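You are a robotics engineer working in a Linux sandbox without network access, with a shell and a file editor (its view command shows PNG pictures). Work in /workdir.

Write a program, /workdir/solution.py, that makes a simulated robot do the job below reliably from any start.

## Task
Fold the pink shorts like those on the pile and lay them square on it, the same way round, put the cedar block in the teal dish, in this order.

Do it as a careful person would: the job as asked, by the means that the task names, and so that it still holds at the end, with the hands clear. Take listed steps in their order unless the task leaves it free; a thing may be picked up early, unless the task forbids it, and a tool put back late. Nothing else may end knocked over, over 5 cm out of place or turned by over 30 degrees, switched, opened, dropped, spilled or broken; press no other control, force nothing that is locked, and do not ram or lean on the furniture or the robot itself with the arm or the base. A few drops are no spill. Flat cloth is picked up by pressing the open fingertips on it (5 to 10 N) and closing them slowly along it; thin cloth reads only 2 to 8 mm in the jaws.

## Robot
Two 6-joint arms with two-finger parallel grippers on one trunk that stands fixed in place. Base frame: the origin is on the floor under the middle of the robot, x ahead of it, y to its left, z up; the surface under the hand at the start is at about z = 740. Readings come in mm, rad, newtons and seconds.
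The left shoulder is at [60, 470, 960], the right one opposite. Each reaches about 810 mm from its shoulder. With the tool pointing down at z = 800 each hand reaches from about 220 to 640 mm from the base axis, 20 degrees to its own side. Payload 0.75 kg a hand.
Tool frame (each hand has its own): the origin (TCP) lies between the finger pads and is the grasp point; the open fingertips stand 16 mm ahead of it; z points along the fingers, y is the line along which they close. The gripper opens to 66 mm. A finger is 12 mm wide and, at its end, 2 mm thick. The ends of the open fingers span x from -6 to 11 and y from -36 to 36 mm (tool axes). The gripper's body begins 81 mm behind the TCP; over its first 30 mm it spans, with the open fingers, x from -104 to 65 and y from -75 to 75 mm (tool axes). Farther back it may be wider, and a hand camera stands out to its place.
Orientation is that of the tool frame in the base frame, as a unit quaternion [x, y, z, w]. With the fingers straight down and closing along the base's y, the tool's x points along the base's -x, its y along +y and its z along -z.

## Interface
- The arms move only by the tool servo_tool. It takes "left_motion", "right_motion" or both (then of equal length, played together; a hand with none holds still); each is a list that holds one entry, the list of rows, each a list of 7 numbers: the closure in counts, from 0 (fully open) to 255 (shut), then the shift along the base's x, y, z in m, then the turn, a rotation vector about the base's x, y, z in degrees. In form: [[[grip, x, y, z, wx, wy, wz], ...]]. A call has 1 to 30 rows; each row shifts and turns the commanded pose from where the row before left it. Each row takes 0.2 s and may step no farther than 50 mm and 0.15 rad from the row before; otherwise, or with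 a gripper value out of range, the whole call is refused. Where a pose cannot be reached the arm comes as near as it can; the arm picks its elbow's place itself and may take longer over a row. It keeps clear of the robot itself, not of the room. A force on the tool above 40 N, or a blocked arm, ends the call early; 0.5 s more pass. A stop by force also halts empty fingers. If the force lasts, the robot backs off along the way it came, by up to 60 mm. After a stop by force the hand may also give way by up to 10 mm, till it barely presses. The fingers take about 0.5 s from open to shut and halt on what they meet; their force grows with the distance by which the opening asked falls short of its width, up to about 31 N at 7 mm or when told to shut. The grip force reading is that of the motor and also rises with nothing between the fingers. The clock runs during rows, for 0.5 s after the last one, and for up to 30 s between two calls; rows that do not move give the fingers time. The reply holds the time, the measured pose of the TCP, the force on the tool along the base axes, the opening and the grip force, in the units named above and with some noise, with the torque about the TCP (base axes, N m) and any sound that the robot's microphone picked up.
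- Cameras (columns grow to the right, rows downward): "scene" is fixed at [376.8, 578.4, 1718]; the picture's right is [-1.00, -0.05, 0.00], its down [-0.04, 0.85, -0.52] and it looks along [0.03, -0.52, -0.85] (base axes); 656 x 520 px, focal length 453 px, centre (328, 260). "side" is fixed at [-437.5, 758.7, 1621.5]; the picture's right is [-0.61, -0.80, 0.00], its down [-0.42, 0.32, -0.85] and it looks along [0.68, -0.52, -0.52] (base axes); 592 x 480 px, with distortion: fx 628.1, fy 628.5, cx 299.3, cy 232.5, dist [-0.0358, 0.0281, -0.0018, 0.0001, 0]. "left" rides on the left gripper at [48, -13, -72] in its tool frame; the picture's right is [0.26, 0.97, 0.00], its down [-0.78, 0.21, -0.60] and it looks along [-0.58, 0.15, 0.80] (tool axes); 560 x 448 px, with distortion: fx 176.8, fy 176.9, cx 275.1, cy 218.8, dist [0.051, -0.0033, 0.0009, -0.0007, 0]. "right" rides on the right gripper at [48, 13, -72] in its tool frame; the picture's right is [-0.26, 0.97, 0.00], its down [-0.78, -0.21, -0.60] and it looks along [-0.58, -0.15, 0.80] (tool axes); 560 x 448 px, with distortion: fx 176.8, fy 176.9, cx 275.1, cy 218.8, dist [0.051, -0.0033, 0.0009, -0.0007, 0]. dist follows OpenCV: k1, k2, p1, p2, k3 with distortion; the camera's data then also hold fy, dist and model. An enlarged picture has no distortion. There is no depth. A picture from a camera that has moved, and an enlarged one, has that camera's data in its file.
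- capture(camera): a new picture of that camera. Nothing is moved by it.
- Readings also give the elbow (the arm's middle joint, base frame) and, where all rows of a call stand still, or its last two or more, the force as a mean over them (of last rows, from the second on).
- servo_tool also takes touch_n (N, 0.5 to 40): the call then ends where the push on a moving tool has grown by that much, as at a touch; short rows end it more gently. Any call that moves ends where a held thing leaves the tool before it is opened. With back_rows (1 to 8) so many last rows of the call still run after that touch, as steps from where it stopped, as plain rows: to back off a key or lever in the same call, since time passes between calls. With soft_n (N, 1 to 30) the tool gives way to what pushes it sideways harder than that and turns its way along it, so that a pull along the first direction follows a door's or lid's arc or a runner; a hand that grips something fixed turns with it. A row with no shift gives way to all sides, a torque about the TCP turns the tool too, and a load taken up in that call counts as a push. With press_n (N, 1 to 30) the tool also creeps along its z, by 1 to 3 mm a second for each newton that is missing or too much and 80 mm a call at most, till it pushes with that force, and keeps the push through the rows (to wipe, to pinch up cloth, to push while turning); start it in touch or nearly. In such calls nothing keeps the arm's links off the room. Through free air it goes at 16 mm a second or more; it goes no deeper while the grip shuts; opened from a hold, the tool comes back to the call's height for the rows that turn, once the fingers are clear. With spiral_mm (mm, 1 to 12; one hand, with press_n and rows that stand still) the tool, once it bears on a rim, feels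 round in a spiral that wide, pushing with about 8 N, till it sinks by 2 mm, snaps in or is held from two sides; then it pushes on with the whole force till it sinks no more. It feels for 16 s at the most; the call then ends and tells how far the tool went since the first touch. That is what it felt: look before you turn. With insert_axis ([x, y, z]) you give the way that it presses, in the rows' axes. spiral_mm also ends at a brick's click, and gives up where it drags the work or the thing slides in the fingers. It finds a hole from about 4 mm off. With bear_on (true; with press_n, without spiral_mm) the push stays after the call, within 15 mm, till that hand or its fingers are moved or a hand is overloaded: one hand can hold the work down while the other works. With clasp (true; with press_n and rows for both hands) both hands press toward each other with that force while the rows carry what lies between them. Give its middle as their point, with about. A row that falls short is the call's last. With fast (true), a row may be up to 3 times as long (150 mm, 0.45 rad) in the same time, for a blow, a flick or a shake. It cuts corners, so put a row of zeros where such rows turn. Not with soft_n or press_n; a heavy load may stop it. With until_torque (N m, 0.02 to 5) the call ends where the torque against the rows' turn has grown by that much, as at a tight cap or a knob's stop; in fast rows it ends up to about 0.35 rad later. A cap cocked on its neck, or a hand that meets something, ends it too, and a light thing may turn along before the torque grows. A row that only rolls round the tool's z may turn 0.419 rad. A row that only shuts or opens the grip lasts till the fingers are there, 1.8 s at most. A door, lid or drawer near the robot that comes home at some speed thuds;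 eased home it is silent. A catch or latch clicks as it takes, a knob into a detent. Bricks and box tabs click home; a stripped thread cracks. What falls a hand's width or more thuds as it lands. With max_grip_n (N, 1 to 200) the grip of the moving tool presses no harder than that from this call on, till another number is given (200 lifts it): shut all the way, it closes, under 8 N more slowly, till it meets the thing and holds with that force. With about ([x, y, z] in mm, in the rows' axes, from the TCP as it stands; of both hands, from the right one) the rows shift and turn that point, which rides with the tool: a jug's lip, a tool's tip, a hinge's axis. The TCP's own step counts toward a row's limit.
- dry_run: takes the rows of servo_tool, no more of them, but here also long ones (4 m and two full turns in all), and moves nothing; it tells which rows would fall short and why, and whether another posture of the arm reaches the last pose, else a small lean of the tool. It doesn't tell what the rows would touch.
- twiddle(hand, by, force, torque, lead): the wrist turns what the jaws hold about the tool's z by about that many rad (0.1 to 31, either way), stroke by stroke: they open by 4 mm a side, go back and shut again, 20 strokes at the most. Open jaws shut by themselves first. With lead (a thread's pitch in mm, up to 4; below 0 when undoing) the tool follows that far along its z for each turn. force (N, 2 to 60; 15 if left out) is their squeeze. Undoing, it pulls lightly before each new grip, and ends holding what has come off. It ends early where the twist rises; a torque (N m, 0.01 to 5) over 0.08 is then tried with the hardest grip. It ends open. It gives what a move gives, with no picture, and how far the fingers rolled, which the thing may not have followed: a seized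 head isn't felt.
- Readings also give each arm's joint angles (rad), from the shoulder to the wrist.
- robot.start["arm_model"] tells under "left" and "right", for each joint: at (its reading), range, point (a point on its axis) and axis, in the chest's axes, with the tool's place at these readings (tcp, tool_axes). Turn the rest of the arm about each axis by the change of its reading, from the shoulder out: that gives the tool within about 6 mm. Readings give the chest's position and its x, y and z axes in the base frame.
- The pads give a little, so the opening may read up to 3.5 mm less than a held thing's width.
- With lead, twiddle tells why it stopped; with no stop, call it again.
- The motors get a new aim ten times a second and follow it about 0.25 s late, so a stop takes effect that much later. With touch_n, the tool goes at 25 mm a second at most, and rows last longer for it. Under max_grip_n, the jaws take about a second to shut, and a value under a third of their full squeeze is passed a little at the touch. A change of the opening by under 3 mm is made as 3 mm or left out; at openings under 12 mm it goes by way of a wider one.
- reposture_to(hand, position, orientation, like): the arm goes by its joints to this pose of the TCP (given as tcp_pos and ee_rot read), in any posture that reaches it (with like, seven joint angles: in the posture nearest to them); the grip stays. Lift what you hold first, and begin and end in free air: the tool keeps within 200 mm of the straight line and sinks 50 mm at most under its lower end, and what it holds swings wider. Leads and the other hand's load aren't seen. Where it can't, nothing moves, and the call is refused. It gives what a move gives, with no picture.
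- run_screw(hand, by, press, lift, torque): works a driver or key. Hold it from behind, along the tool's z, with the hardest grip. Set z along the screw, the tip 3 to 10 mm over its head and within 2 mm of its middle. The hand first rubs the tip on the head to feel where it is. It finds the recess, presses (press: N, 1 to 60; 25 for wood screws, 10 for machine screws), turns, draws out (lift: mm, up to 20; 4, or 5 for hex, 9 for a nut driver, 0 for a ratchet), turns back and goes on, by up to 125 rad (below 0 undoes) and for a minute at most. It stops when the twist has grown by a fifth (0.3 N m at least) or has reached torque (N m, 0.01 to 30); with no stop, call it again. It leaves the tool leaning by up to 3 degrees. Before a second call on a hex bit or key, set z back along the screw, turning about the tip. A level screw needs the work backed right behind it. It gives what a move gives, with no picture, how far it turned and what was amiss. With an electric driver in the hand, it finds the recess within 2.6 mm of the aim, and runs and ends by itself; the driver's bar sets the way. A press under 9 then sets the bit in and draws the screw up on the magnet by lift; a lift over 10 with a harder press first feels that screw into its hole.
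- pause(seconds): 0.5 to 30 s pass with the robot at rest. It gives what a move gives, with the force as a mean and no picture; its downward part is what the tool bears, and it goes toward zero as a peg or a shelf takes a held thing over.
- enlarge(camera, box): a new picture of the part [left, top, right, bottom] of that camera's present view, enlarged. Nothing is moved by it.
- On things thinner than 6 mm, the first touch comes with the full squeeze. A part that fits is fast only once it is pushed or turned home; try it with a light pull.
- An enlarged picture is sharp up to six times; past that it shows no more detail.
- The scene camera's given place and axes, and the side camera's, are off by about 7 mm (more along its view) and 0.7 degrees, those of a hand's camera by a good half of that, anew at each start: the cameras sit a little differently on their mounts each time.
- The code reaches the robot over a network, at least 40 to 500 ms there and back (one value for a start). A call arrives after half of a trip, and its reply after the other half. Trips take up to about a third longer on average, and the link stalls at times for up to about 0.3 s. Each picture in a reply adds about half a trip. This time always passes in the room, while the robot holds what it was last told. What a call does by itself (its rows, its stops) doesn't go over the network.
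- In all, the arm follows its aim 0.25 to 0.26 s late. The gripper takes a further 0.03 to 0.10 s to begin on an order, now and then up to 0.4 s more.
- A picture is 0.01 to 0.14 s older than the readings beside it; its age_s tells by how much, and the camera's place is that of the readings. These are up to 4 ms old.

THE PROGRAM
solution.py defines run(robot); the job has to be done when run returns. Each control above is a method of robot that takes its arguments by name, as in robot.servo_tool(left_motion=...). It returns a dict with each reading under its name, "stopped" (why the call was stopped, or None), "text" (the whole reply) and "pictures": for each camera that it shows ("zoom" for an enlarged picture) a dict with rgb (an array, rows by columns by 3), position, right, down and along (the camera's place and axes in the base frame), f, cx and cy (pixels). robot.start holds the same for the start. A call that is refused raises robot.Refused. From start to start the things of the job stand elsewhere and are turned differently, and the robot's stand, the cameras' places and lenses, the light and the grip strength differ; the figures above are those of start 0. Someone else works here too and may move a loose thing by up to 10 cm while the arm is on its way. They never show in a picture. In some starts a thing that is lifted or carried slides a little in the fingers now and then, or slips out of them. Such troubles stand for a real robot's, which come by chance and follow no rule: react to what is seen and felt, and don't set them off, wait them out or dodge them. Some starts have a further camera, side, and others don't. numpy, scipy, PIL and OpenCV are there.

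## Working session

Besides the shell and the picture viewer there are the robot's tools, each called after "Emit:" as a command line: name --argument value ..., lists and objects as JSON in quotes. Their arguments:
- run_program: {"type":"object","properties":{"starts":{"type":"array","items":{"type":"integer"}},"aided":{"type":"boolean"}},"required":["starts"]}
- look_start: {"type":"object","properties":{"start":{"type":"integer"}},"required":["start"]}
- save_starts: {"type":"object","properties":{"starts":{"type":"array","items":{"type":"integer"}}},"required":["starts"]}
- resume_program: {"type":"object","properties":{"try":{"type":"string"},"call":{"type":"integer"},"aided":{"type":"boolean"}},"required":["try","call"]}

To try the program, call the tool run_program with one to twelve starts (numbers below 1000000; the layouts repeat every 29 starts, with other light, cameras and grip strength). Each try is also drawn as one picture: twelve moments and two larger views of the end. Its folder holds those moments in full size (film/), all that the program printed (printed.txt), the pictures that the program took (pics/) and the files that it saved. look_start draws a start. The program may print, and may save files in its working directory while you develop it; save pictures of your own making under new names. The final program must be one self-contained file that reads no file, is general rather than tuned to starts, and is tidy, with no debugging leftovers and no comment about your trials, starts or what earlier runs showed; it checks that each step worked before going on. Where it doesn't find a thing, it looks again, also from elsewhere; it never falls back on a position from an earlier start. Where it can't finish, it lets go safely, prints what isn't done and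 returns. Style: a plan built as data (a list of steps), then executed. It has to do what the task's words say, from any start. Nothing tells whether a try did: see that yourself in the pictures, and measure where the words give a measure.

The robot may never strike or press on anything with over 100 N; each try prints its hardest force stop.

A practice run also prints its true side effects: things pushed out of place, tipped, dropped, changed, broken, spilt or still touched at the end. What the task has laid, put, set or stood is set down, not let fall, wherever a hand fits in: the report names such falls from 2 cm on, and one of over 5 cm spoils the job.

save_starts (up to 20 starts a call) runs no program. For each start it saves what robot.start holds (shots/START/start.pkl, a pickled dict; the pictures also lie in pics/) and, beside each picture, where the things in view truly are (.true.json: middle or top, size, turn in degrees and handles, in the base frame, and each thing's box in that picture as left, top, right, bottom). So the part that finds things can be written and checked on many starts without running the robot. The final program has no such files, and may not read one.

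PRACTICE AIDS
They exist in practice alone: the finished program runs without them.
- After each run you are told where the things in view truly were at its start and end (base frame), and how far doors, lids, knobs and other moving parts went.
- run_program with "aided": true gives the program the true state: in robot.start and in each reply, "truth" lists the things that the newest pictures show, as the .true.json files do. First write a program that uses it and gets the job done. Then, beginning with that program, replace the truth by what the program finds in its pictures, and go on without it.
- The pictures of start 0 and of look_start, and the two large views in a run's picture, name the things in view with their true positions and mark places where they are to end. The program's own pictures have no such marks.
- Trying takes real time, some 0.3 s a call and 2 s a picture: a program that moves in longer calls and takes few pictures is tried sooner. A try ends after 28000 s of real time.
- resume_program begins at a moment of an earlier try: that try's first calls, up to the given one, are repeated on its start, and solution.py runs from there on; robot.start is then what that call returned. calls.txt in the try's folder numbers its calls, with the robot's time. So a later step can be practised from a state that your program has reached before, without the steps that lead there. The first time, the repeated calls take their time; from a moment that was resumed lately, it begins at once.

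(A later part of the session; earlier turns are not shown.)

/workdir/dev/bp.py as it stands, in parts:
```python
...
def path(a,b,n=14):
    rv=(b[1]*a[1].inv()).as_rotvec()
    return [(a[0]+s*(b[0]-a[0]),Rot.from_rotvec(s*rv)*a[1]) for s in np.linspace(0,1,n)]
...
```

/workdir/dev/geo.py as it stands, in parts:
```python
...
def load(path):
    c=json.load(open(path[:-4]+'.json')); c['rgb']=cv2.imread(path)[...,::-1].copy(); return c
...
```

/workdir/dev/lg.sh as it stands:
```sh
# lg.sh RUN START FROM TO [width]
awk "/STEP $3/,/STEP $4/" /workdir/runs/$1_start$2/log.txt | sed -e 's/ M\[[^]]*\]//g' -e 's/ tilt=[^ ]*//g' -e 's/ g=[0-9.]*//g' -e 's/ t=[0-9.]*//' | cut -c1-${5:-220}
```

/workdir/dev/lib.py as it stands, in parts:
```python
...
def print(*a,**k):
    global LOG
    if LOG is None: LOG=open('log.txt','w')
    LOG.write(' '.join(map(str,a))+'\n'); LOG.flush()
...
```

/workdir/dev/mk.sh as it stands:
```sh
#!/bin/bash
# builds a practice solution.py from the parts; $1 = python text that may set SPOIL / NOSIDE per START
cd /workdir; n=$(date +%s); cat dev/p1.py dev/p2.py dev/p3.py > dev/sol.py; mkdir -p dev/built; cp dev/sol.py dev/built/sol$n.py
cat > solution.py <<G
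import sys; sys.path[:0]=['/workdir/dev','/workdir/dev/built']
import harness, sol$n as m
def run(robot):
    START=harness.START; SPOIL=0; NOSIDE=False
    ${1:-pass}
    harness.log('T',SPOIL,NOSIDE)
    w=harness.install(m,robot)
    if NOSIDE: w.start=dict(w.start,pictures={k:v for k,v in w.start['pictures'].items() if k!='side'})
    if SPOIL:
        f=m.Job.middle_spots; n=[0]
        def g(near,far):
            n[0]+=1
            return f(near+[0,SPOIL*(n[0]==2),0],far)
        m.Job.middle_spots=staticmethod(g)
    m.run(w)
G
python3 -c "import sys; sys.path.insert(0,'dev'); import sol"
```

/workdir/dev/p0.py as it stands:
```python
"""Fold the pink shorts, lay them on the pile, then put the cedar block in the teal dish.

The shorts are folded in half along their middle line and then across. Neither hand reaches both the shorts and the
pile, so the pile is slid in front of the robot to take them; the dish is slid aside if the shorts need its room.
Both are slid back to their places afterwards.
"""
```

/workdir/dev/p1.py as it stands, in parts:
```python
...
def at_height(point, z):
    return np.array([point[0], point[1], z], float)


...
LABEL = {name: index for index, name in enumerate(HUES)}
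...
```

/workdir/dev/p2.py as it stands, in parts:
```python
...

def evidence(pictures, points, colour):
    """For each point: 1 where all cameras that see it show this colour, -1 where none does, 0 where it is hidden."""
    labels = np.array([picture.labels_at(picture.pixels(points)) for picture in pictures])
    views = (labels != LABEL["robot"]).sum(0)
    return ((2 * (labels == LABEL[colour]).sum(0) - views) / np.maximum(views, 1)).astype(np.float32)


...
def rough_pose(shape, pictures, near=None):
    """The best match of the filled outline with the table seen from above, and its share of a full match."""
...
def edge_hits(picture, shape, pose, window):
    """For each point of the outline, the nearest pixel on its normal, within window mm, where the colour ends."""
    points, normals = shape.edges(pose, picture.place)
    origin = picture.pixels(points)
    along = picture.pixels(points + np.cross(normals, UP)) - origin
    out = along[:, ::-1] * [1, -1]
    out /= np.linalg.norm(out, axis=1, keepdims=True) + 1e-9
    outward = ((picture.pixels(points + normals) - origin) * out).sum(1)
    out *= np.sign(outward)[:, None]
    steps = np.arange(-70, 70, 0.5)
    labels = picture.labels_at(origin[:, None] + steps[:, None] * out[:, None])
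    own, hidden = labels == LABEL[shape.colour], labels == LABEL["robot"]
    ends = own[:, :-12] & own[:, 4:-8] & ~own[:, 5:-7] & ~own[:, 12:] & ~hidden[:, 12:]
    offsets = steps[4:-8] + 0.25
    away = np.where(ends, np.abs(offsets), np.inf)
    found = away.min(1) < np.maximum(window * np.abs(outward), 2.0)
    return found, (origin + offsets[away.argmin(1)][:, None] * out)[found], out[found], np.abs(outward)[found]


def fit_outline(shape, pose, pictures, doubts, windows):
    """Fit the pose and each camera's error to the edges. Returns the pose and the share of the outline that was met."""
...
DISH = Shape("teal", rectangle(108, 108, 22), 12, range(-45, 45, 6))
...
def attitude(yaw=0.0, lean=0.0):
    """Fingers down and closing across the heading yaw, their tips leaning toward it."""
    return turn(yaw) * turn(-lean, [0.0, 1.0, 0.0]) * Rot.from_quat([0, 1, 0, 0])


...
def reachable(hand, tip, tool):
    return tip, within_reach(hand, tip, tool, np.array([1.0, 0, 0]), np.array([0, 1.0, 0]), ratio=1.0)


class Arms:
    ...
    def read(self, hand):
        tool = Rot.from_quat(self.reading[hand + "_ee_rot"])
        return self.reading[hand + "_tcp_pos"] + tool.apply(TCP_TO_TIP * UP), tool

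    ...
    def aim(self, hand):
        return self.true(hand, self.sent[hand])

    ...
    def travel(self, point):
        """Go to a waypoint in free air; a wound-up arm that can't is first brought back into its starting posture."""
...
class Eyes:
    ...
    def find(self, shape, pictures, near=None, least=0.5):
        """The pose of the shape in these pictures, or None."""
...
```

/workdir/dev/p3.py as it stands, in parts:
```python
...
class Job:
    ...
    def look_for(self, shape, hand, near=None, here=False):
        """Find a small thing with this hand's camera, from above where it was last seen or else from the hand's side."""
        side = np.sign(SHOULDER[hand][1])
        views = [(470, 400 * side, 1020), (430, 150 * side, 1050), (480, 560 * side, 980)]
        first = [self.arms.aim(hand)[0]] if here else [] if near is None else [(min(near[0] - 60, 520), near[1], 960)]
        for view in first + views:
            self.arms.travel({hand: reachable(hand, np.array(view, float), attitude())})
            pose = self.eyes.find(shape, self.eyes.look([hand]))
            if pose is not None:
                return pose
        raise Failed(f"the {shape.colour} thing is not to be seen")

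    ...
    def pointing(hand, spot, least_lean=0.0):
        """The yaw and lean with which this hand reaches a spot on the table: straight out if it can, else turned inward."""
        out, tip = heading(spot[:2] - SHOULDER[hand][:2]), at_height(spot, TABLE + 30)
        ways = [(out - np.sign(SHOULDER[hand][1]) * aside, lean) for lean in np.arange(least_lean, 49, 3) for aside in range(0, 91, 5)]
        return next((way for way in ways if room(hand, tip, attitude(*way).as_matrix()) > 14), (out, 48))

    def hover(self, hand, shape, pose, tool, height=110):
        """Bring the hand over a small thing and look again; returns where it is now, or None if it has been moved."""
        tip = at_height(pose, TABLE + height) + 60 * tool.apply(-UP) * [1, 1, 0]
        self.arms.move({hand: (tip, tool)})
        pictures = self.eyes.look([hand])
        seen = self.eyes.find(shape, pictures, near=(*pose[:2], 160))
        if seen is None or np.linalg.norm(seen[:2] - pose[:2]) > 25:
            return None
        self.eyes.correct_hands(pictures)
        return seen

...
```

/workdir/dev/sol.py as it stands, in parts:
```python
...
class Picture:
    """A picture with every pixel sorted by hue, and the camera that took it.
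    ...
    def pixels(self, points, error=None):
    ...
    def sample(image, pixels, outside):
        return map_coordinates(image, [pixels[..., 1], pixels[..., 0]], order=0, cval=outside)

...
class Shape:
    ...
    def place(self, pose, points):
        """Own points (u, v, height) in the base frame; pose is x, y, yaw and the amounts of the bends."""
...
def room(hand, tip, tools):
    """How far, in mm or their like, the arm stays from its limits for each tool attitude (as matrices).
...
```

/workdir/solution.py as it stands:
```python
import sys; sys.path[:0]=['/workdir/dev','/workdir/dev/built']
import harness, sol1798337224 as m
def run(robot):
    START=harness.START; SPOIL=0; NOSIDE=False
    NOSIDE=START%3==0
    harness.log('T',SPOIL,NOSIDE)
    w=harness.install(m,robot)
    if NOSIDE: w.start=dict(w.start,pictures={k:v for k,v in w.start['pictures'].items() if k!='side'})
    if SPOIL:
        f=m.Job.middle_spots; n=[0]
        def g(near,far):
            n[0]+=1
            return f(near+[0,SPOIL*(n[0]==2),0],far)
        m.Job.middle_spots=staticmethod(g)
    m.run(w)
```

View /workdir/dev/v.png

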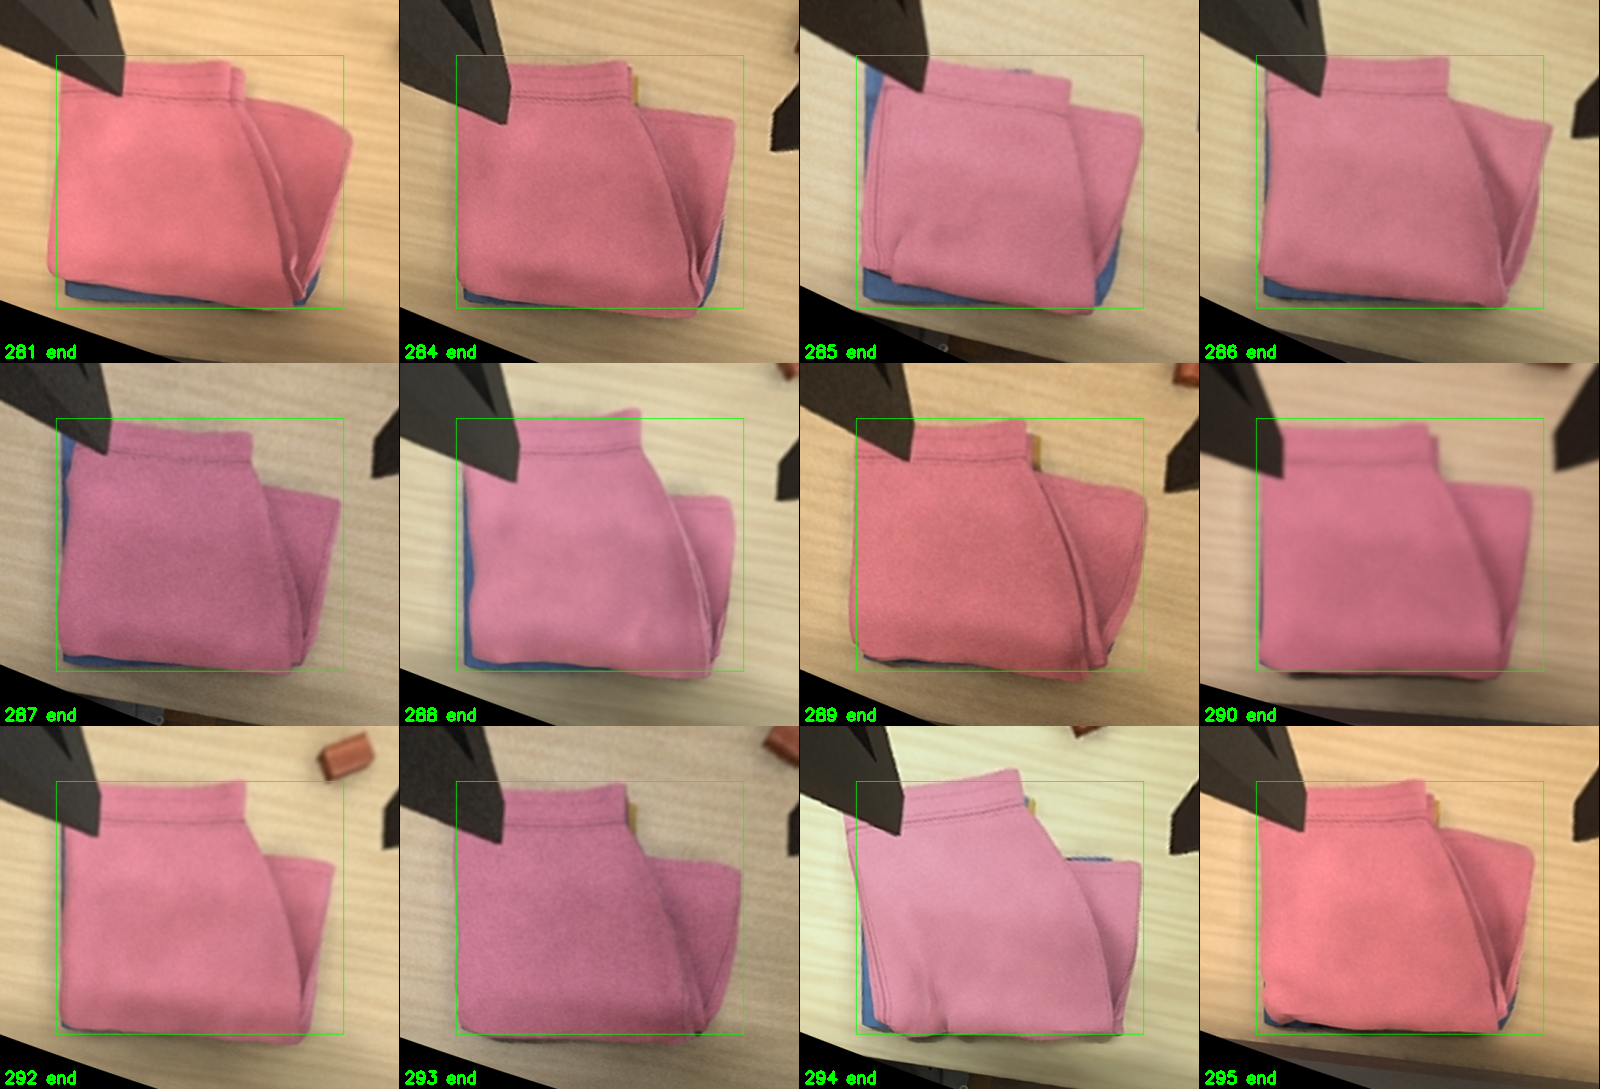

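```bash
cd /workdir; ls runs/046_start294/pics | tail -40; sed -n 1,14p runs/046_start294/log.txt | cut -c1-200 | grep FIND; grep -h "FIND DISH" runs/04[036]*/log.txt | awk '{print $5, $6}' | sort -n | head -30; cat dev/harness.py | head -80
```

```text
149_scene.json
149_scene.png
152_right.json
152_right.png
153_scene.json
153_scene.png
166_left.json
166_left.png
167_scene.json
167_scene.png
170_left.json
170_left.png
171_scene.json
171_scene.png
177_left.json
177_left.png
178_scene.json
178_scene.png
180_left.json
180_left.png
181_scene.json
181_scene.png
183_left.json
183_left.png
184_scene.json
184_scene.png
186_left.json
186_left.png
187_scene.json
187_scene.png
189_left.json
189_left.png
190_scene.json
190_scene.png
191_scene.json
191_scene.png
192_right.json
192_right.png
198_scene.json
198_scene.png
 FIND DISH [626.6,441.7,-8.7] err[-0.4,1.7,0.3] 0.78 0.83 l[-0.0,-0.1,-0.1,-0.2,-0.7,0.3]off[1,5,-1]
0.14 0.36
0.16 0.0
0.16 0.0
0.2 0.4
0.22 0.33
0.27 0.12
0.29 0.37
0.33 0.82
0.34 0.36
0.38 0.6
0.4 0.79
0.41 0.69
0.42 0.79
0.42 0.8
0.42 0.87
0.43 0.83
0.44 0.49
0.45 0.5
0.45 0.76
0.45 0.77
0.46 0.8
0.48 0.76
0.49 0.73
0.49 0.75
0.49 0.77
0.49 0.79
0.49 0.95
0.5 0.75
0.5 0.81
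0.51 0.76
"""logging only"""
import os,sys,time,pickle,numpy as np,json
START=int(os.getcwd().split('start')[-1].split('_')[0])
LOG=open('log.txt','w'); T0=time.time(); truth={}; ST={}
def log(*a): LOG.write(' '.join(map(str,a))+'\n'); LOG.flush()
def I(a,n=0): return str((np.round(np.array(a,float),n) if n else np.round(np.array(a,float)).astype(int)).tolist()).replace(' ','')
class Wrap:
    def __init__(s,r): s._r=r; s.start=r.start; s.Refused=r.Refused; s.n=0; s.take(r.start)
    def take(s,r):
        for t in r.get('truth') or []: truth.setdefault(t['name'],{}).update(t)
    def __getattr__(s,k):
        f=getattr(s._r,k)
        def call(**kw):
            r=f(**kw); s.n+=1; s.take(r)
            if k=='servo_tool':
                a=ST['job'].arms; fr=sys._getframe(1)
                while fr.f_code.co_name in('move','grip','<genexpr>'): fr=fr.f_back
                o=[]
                for h in('left','right'):
                    if h+'_motion' in kw:
                        from scipy.spatial.transform import Rotation as R
                        tip=np.array(r[h+'_tcp_pos'])+R.from_quat(r[h+'_ee_rot']).apply([0,0,16])
                        Q=R.from_quat(r[h+'_ee_rot']); o.append(f"{h[0]}{I(a.true(h,(tip,Q))[0])} e{I(tip-a.sent[h][0])} F{I(r[h+'_contact_force'])} w={r[h+'_grip_width']} g={r[h+'_grasp_force']} M{I(r[h+'_torque'],2)} a{I((Q*a.sent[h][1].inv()).as_rotvec(degrees=True),1)} tilt={np.degrees(np.arcsin(a.true(h,(tip,Q))[1].apply([0,1,0])[2])):.1f}")
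                x=' | '.join(l[:200] for l in r['text'].split('\n') if ': [' not in l and not l.startswith(('t:','left_g','right_g','stopped','stops so')))
                log(s.n,f"{fr.f_code.co_name}:{fr.f_lineno} t={r['t']}",*o,('!! '+(r['stopped'] or '')[:80]+x) if r['stopped'] or x else '')
            return r
        return call
def install(m,robot):
    w=Wrap(robot); names={id(v):k for k,v in vars(m).items() if type(v).__name__=='Shape'}
    def note(kind,*a):
        if kind=='job': ST['job']=a[0]
        elif kind=='find':
            shape,pose,match,share,P=a; e=ST['job'].eyes.errors; n=names.get(id(shape),'PACKET'); t=''
            tn={'PILE':'folded blue shorts','PACKET':'folded blue shorts','BLOCK':'cedar block','DISH':'teal dish'}.get(n)
            if tn and 'centre' in truth.get(tn,{}): t='err'+I([*(pose[:2]-truth[tn]['centre'][:2]),(pose[2]-truth[tn]['yaw']+45)%90-45],1)
            log(' FIND',n,I(pose,1),t,round(float(match),2),round(float(share),2),*[p.camera[0]+I(p.error-e[p.camera]-ST['job'].arms.joint_error(p.camera),1)+'off'+I(p.error[3:]) for p in P if p.camera in('left','right')])
        elif kind=='snap':
            for c in ('scene',)+(('right',) if a[0] in('end','test','failed','test2','hang2','pressed','shut') else ()): w.capture(camera=c)
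            t=truth.get('pink shorts')
            if t:
                log(' SNAP',a[0],w.n,I(t['own_corners']),I(t['neck']),t['top_z'])
                b=truth.get('folded blue shorts')
                if a[0] in('end','hang2','laid2','final') and b:
                    F=m.Frame(*b['centre'][:2],b['yaw']+90); P=np.array(t['own_corners']+[t['neck']]); q=F.local(P)+[139,-158.5]
                    log(' RESULT',a[0],'HR,HL,WL,WR,S',I(np.c_[q,P[:,2]-772]),t['top_z']-772,'C'+I(F.local(np.array(t['corners']))+[139,-158.5]),'pile',I(b['centre'][:2]),b['yaw']+90)
            pickle.dump((ST['job'].eyes.errors,truth,ST['job'].pile),open('state.pkl','wb')) if 0 else None
            json.dump(dict(errors={k:v.tolist() for k,v in ST.get('cal',{}).items()},truth=truth,pile=ST['job'].pile and [ST['job'].pile.x,ST['job'].pile.y,ST['job'].pile.yaw]),open('state.json','w'))
        elif kind=='truth':
            w.capture(camera='scene'); t=truth['pink shorts']; return np.array(t['own_corners']+[t['neck']])
        elif kind=='step':
            log('STEP',a[0],f'W={time.time()-T0:.0f}')
            if a[0]=='clear_dish':
                j=ST['job']; t=truth.get('pink shorts'); ST['cal']={k:v+(j.arms.joint_error(k) if k in m.HANDS else 0) for k,v in j.eyes.errors.items()}
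                log(' CAL',I(j.shorts,1),t and I(j.shorts[:2]-t['neck'][:2]),*[k+I(v,1) for k,v in ST['cal'].items()],I(list(j.arms.offsets.values()),1))
            if a[0]=='fetch_pile': note('snap','halved')
        else: log(' '+kind,*[I(x,1) if not isinstance(x,str) else x for x in a])
    m.note=note; m.print=lambda *a:(log('PRINT',*a),print(*a))
    return w
```

```bash
cd /workdir; cat > dev/lab.py <<'EOF'
import sys, json, numpy as np, cv2
sys.path.insert(0,'dev'); import sol as m
from PIL import Image
COL=np.array([(200,180,130),(255,100,160),(60,90,220),(0,220,200),(170,60,20),(230,230,0),(30,30,30)],np.uint8)
def pic(f,err=np.zeros(6)):
    d=json.load(open(f+'.json')); d['rgb']=np.array(Image.open(f+'.png').convert('RGB'))
    return m.Picture('x',d,err),d
if __name__=='__main__':
    rows=[]
    for f in sys.argv[1:]:
        p,d=pic(f); a=cv2.resize(d['rgb'],(420,336)); b=cv2.resize(COL[p.labels],(420,336),interpolation=cv2.INTER_NEAREST); rows.append(np.vstack([a,b]))
    Image.fromarray(np.hstack(rows)).save('dev/v.png')
EOF
P=runs/046_start294/pics; python3 dev/lab.py $P/177_left $P/180_left $P/186_left $P/181_scene
```

```text
(no output)
```

View /workdir/dev/v.png

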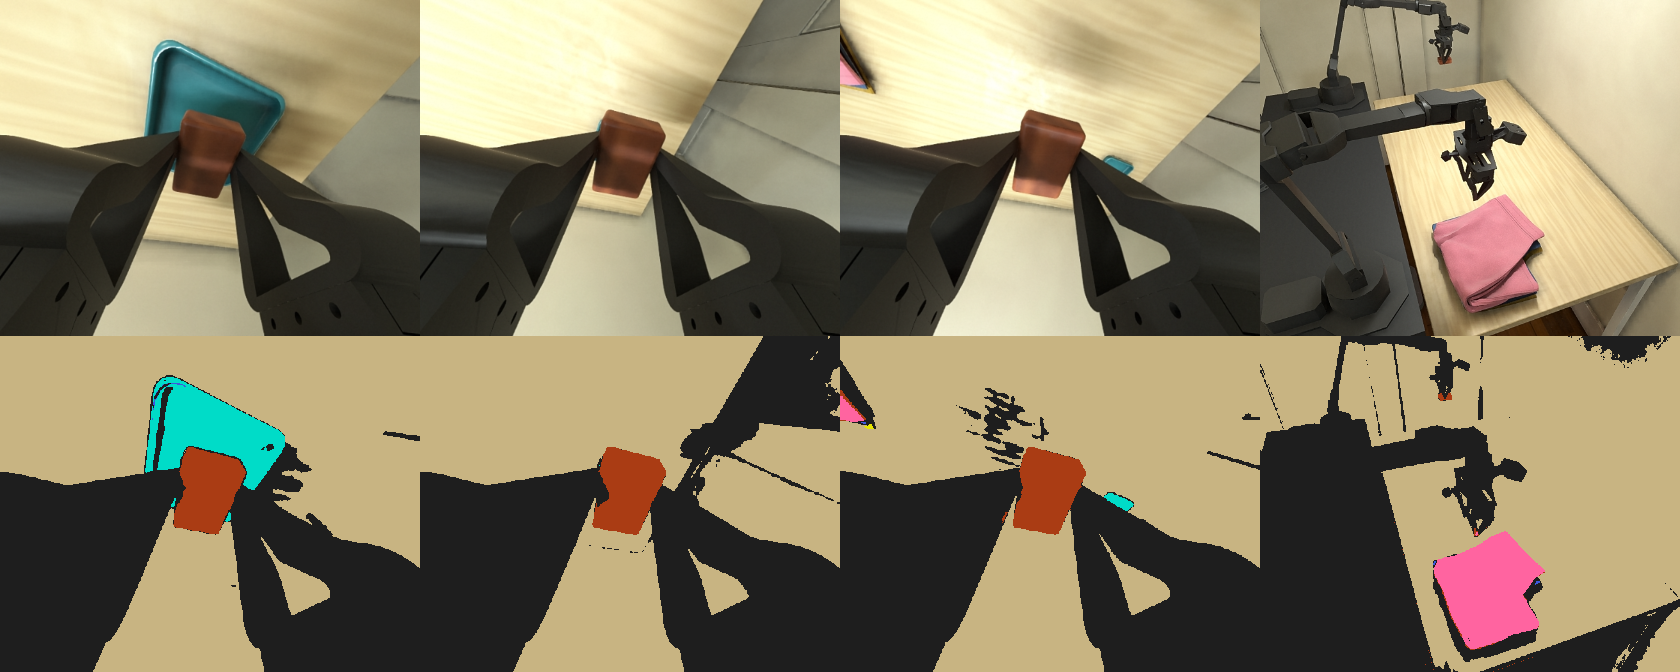

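```bash
cd /workdir; python3 - <<'EOF'
p='dev/p2.py'; s=open(p).read()
p1='dev/p1.py'; t=open(p1).read()
def rep(old,new):
    global s,t
    if old in s: s=s.replace(old,new,1)
    elif old in t: t=t.replace(old,new,1)
    else: raise SystemExit('missing '+old)
rep('''def evidence(pictures, points, colour):''','''def hiding(labels, colour):
    """Where a thing of this colour may be hidden: behind the robot, and the dish behind the block too."""
    return (labels == LABEL["robot"]) | ((labels == LABEL["cedar"]) & (colour == "teal"))


def evidence(pictures, points, colour):''')
rep('''    views = (labels != LABEL["robot"]).sum(0)
''','''    views = (~hiding(labels, colour)).sum(0)
''')
rep('''labels == LABEL[shape.colour], labels == LABEL["robot"]
''','''labels == LABEL[shape.colour], hiding(labels, shape.colour)
''')
open(p,'w').write(s); open(p1,'w').write(t)
p='dev/p3.py'; s=open(p).read(); t=''
rep('''        views = [(470, 400 * side, 1020), (430, 150 * side, 1050), (480, 560 * side, 980)]
        first = [self.arms.aim(hand)[0]] if here else [] if near is None else [(min(near[0] - 60, 520), near[1], 960)]
        for view in first + views:
            self.arms.travel({hand: reachable(hand, np.array(view, float), attitude())})
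''','''        views = [(view, attitude()) for view in ((470, 400 * side, 1020), (430, 150 * side, 1050), (480, 560 * side, 980))]
        if here:
            views.insert(0, self.arms.aim(hand))
        elif near is not None:
            behind = (min(near[0] - 60, 520), near[1], 960), attitude()
            above = at_height(near, 900), attitude(*self.pointing(hand, near, 18))      # looks past what the fingers hold
            views = ([above, behind] if self.arms.opening[hand] == 0 else [behind, above]) + views
        for view, tool in views:
            self.arms.travel({hand: reachable(hand, np.array(view, float), tool)})
''')
rep('''        seen = self.eyes.find(shape, pictures, near=(*pose[:2], 160))
''','''        seen = self.eyes.find(shape, pictures, near=(*pose[:2], 160), least=0.3 if shape is DISH else 0.5)
''')
open(p,'w').write(s)
EOF
bash dev/mk.sh "NOSIDE=START%3==0"
grep -h "!!" runs/046_start281/log.txt runs/046_start295/log.txt | sed -e 's/ M\[[^]]*\]//g' -e 's/ tilt=[^ ]*//g' -e 's/ g=[0-9.]*//g' | cut -c1-330; bash dev/lg.sh 046 281 take_middle halve 170 | tail -9
cat > dev/dt.py <<'EOF'
# re-run the dish finder on saved left-hand pictures of the block step
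import sys,glob,json,re,numpy as np
sys.path.insert(0,'dev'); import sol as m
from PIL import Image
from scipy.spatial.transform import Rotation as R
for d in sorted(glob.glob('runs/04[36]_start*')):
    st=json.load(open(d+'/state.json')); tr=st['truth']['teal dish']['centre']; out=[]
    for f in sorted(glob.glob(d+'/pics/*_left.json'))[-7:]:
        D=json.load(open(f)); pos=np.array(D['position'])
        if np.hypot(*(pos[:2]-tr[:2]))>160 or pos[2]>930: continue
        D['rgb']=np.array(Image.open(f[:-4]+'png').convert('RGB'))
        P=[m.Picture('left',D,np.zeros(6))]
        pose,match=m.rough_pose(m.DISH,P,(*tr[:2],160))
        pose,share=m.fit_outline(m.DISH,pose,P,[(0.7,3.0)],(20,12,7))
        out.append(f"{f[-13:-10]} m{match:.2f} s{share:.2f} e{(pose[:2]-tr[:2]).round()}")
    print(d[5:],*out)
EOF
python3 dev/dt.py
```

```text
40 take_middle:728 t=40.8 l[623,75,748] e[-7,-7,-35] F[13,-14,-4] w=5.4 a[-0.0,0.0,-1.7] r[260,34,777] e[-13,-7,-118] F[8,22,-5] w=5.2 a[-5.4,0.4,0.7] !! right hand out of reach, approached as far as the arm can: row 3 (row 3: the arm would meet the other arm; short by 3.0 mm and 0.0 rad)
41 take_middle:728 t=41.8 l[621,76,748] e[-8,-6,-35] F[13,-15,-4] w=5.4 a[0.2,0.3,-1.6] r[261,34,777] e[-13,-8,-117] F[8,18,-7] w=5.2 a[-5.4,0.3,0.7] !! right hand out of reach, approached as far as the arm can: row 1 (row 1: the arm would meet the other arm; short by 13.0 mm and 0.0 rad)
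42 take_middle:728 t=42.5 l[621,77,748] e[-8,-5,-35] F[12,-14,-5] w=5.4 a[0.3,0.4,-1.5] r[260,33,780] e[-13,-8,-114] F[1,2,-7] w=5.2 a[-5.6,0.5,0.6] !! right hand out of reach, approached as far as the arm can: row 1 (row 1: the arm would meet the other arm; short by 9.0 mm and 0.0 rad)
94 pinch:501 t=109.7 l[423,157,747] e[-1,-1,8] F[1,1,2] w=35.3 a[-0.8,0.9,-0.4] r[399,6,741] e[-1,9,9] F[0,0,3] w=34.0 a[1.1,-0.4,0.4] !! stopped in row 1 (right hand): the held thing left the tool; the commanded pose 
147 let_go:1031 t=152.7 l[228,-142,824] e[4,0,34] F[0,-1,5] w=65.7 a[0.4,-1.1,0.5] r[235,-289,815] e[2,2,24] F[1,0,5] w=66.1 a[1.2,-0.7,-0.4] !! left hand out of reach, approached as far as the arm can: row 4 (row 4: the arm would meet the robot's body; short by 15.0 mm and 0.0 rad)
148 let_go:1031 t=153.4 l[228,-142,824] e[4,0,34] F[0,0,4] w=65.7 a[0.4,-1.1,0.5] r[236,-289,808] e[3,2,18] F[1,0,5] w=66.1 a[1.2,-0.8,-0.5] !! left hand out of reach, approached as far as the arm can: row 1 (row 1: the arm would meet the robot's body; short by 16.0 mm and 0.0 rad)
124 let_go:1031 t=137.9 l[183,-140,825] e[-1,2,30] F[0,5,7] w=65.7 a[-0.3,0.8,-0.1] r[193,-290,824] e[-1,-3,29] F[-4,-4,3] w=66.0 a[0.0,0.1,-0.3] !! left hand out of reach, approached as far as the arm can: row 4 (row 4: the arm would meet the robot's body; short by 8.0 mm and 0.0 rad) | right hand out of reach, approached as fa
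165 take_block:1123 t=185.9 r[659,-391,745] e[-3,3,-2] F[10,0,-1] w=51.6 a[0.4,1.2,0.1] !! stopped in row 1 (right hand): the force on the tool passed its limit at 40 N (t
37 pinch:505 l[628,71,748] e[3,-3,13] F[-1,2,10] w=5.6 a[-0.8,-1.4,-0.9] r[257,42,739] e[3,3,13] F[2,4,15] w=6.1 a[0.9,-0.9,-0.3] 
 SNAP shut 39 [[192,-190,754],[157,286,756],[646,251,750],[673,-93,751]] [659,78,763] 773.0
40 take_middle:728 l[623,75,748] e[-7,-7,-35] F[13,-14,-4] w=5.4 a[-0.0,0.0,-1.7] r[260,34,777] e[-13,-7,-118] F[8,22,-5] w=5.2 a[-5.4,0.4,0.7] !! right hand out of reach
41 take_middle:728 l[621,76,748] e[-8,-6,-35] F[13,-15,-4] w=5.4 a[0.2,0.3,-1.6] r[261,34,777] e[-13,-8,-117] F[8,18,-7] w=5.2 a[-5.4,0.3,0.7] !! right hand out of reach,
42 take_middle:728 l[621,77,748] e[-8,-5,-35] F[12,-14,-5] w=5.4 a[0.3,0.4,-1.5] r[260,33,780] e[-13,-8,-114] F[1,2,-7] w=5.2 a[-5.6,0.5,0.6] !! right hand out of reach, 
43 take_middle:729 l[622,88,759] e[-6,7,-24] F[6,-6,-8] w=5.2 a[1.3,1.7,-0.5] r[270,39,870] e[-3,-2,-24] F[2,4,-7] w=5.2 a[-2.9,0.6,-0.0] 
 n: retreat [86 71];
 SNAP test 48 [[160,-121,754],[134,198,755],[620,265,749],[649,-78,750]] [655,93,772] 899.0
STEP halve W=520
043_start273 208 m0.38 s0.36 e[-5.  0.]
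043_start274 214 m0.49 s0.37 e[3. 4.]
043_start275 201 m0.34 s0.19 e[0. 2.]
043_start276 236 m0.40 s0.36 e[-0. -3.]
043_start277 235 m0.40 s0.27 e[ 5. -7.]
043_start278 250 m0.42 s0.37 e[-2.  1.]
043_start279 207 m0.38 s0.29 e[-3.  1.]
043_start280 216 m0.45 s0.38 e[3. 2.]
043_start281 284 m0.39 s0.23 e[ 7. -7.]
043_start282 185 m0.42 s0.32 e[-2. -3.]
043_start283 184 m0.42 s0.32 e[2. 4.]
043_start291 213 m0.40 s0.33 e[0. 6.]
046_start281 229 m0.39 s0.23 e[  8. -11.]
046_start284 226 m0.46 s0.44 e[-0.  0.]
046_start285 191 m0.38 s0.31 e[ 1. -0.]
046_start286 232 m0.42 s0.33 e[ 7. -3.]
046_start287 200 m0.37 s0.30 e[ 6. -1.]
046_start288 215 m0.41 s0.36 e[-4. -2.]
046_start289 242 m0.39 s0.29 e[ 2. -4.]
046_start290 200 m0.35 s0.24 e[-1.  2.]
046_start292 222 m0.40 s0.21 e[2. 1.]
046_start293 236 m0.40 s0.36 e[-4. -3.]
046_start294 177 m0.40 s0.40 e[-0. -2.]
046_start295 218 m0.37 s0.27 e[-1. -5.]
```

```bash
cd /workdir; cat > dev/vis.py <<'EOF'
import sys,json,numpy as np
sys.path.insert(0,'dev'); import sol as m, lab
p,d=lab.pic('runs/046_start294/pics/180_left'); hid=m.hiding(p.labels,'teal'); hid[:215]&=(p.labels[:215]==m.LABEL['cedar'])|(np.arange(215)[:,None]>165)
ax=np.array([[0.26,0.97,0],[-0.78,0.21,-0.6],[-0.58,0.15,0.8]]).T
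def vis(tip,tool,dish):
    p.place=p.pivot=tip+tool.apply([48,-13,-88]); p.axes=tool.as_matrix()@ax
    px=p.pixels(m.DISH.place([*dish,0],m.DISH.points)); return 1-p.sample(hid.astype(float),px,1).mean()
for dish in ([627,440],[456,394],[645,327],[521,498],[586,275],[690,400]):
    dish=np.array(dish,float); o=[]
    lean=m.Job.pointing('left',dish)[1]; tool=m.attitude(*m.Job.pointing('left',dish,min(lean,24)))
    for h in (60,90,120): o.append(vis(m.at_height(dish,740+h)+60*tool.apply(-m.UP)*[1,1,0],tool,dish))
    tip,tool=m.reachable('left',m.at_height(dish,900),m.attitude(*m.Job.pointing('left',dish,18)))
    print(dish,lean,np.round(o,2),'above',round(vis(tip,tool,dish),2),round(float(m.room('left',tip,tool.as_matrix()))))
EOF
python3 dev/vis.py
```

```text
[627. 440.] 0.0 [0.58 0.64 0.63] above 0.88 63
[456. 394.] 0.0 [0.61 0.64 0.63] above 0.82 100
[645. 327.] 9.0 [0.6  0.65 0.67] above 1.0 30
[521. 498.] 0.0 [0.61 0.61 0.63] above 0.87 105
[586. 275.] 0.0 [0.58 0.65 0.65] above 0.88 70
[690. 400.] 18.0 [0.58 0.64 0.74] above 0.77 11
```

```bash
cd /workdir; cat dev/fin.sh; bash dev/fin.sh; python3 -m pyflakes solution.py 2>&1 | head; grep -n "note\b" solution.py | head; wc -l solution.py; awk '{ if (length>m) m=length } END {print m}' solution.py; cp solution.py dev/final_047.py; for p in 1 2 3; do cp dev/p$p.py dev/p${p}_047.py; done; sed -n 1,25p dev/mock.py
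```

```text
#!/bin/bash
# builds the self-contained solution.py
cd /workdir; python3 - <<'P'
import re
s=open('dev/p0.py').read()+''.join(open(f'dev/p{i}.py').read() for i in (1,2,3))
s=s.replace('def note(*args):\n    pass\n\n\n','').replace('def note(*args):\n    pass\n\n','\n')
s=''.join(l for l in s.splitlines(True) if not re.match(r'\s*note\(',l))
s=re.sub(r'\n{4,}','\n\n\n',s)
assert 'note(' not in s
open('solution.py','w').write(s); open('dev/final.py','w').write(s)
P
python3 -m pyflakes solution.py 2>/dev/null; python3 -c "import solution"; wc solution.py; rm -rf __pycache__
 1222  8157 66098 solution.py
python3.13: No module named pyflakes
1222 solution.py
137
import sys; sys.path.insert(0,'/workdir/dev')
import numpy as np, geo, sol as m
from scipy.spatial.transform import Rotation as R
import os,inspect
src=inspect.getsource(m.room); src=src[:src.index('    return np.min')].replace('def room','def joints')+'    return np.round([np.linalg.norm(wrist),drop,bend,twist,roll],2).tolist()'
ns=dict(vars(m)); exec(src,ns); joints=ns['joints']
class Robot:
    class Refused(Exception): pass
    def __init__(s,i): s.start=geo.start(i); s.r={k:v for k,v in s.start.items()}; s.t=0
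    def capture(s,camera): return s.start
    def servo_tool(s,**kw):
        r=dict(s.r); fr=sys._getframe(1)
        while fr.f_code.co_name in('move','grip','press','pinch'): fr=fr.f_back
        for h in m.HANDS:
            if h+'_motion' in kw:
                p=np.array(r[h+'_tcp_pos']); Q=R.from_quat(r[h+'_ee_rot']); worst=(99,)
                rows=kw[h+'_motion'][0]; assert 1<=len(rows)<=30
                for row in rows:
                    assert np.linalg.norm(row[1:4])<=.05 and np.linalg.norm(row[4:])<=np.degrees(.15),(row,fr.f_lineno)
                    p=p+np.array(row[1:4])*1000; Q=R.from_rotvec(row[4:],degrees=True)*Q
                    g=m.room(h,p+Q.apply([0,0,16]),Q.as_matrix()); jb=joints(h,p+Q.apply([0,0,16]),Q.as_matrix())[2]; g=min(g,(jb-float(os.environ.get('B',0)))*200)
                    if os.environ.get('J')==fr.f_code.co_name+h: print('   ',p.round(),Q.apply([0,0,1]).round(2),joints(h,p+Q.apply([0,0,16]),Q.as_matrix()))
                    if g<worst[0]: worst=(g,p.round().tolist(),Q.apply([0,0,1]).round(2).tolist())
                if worst[0]<0: print('  reach',fr.f_code.co_name,fr.f_lineno,h,round(worst[0]),*worst[1:])
                if V: print(round(worst[0]),fr.f_code.co_name,fr.f_lineno,h,len(rows),p.round(),'z',Q.apply([0,0,1]).round(2),'y',Q.apply([0,1,0]).round(2))
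```

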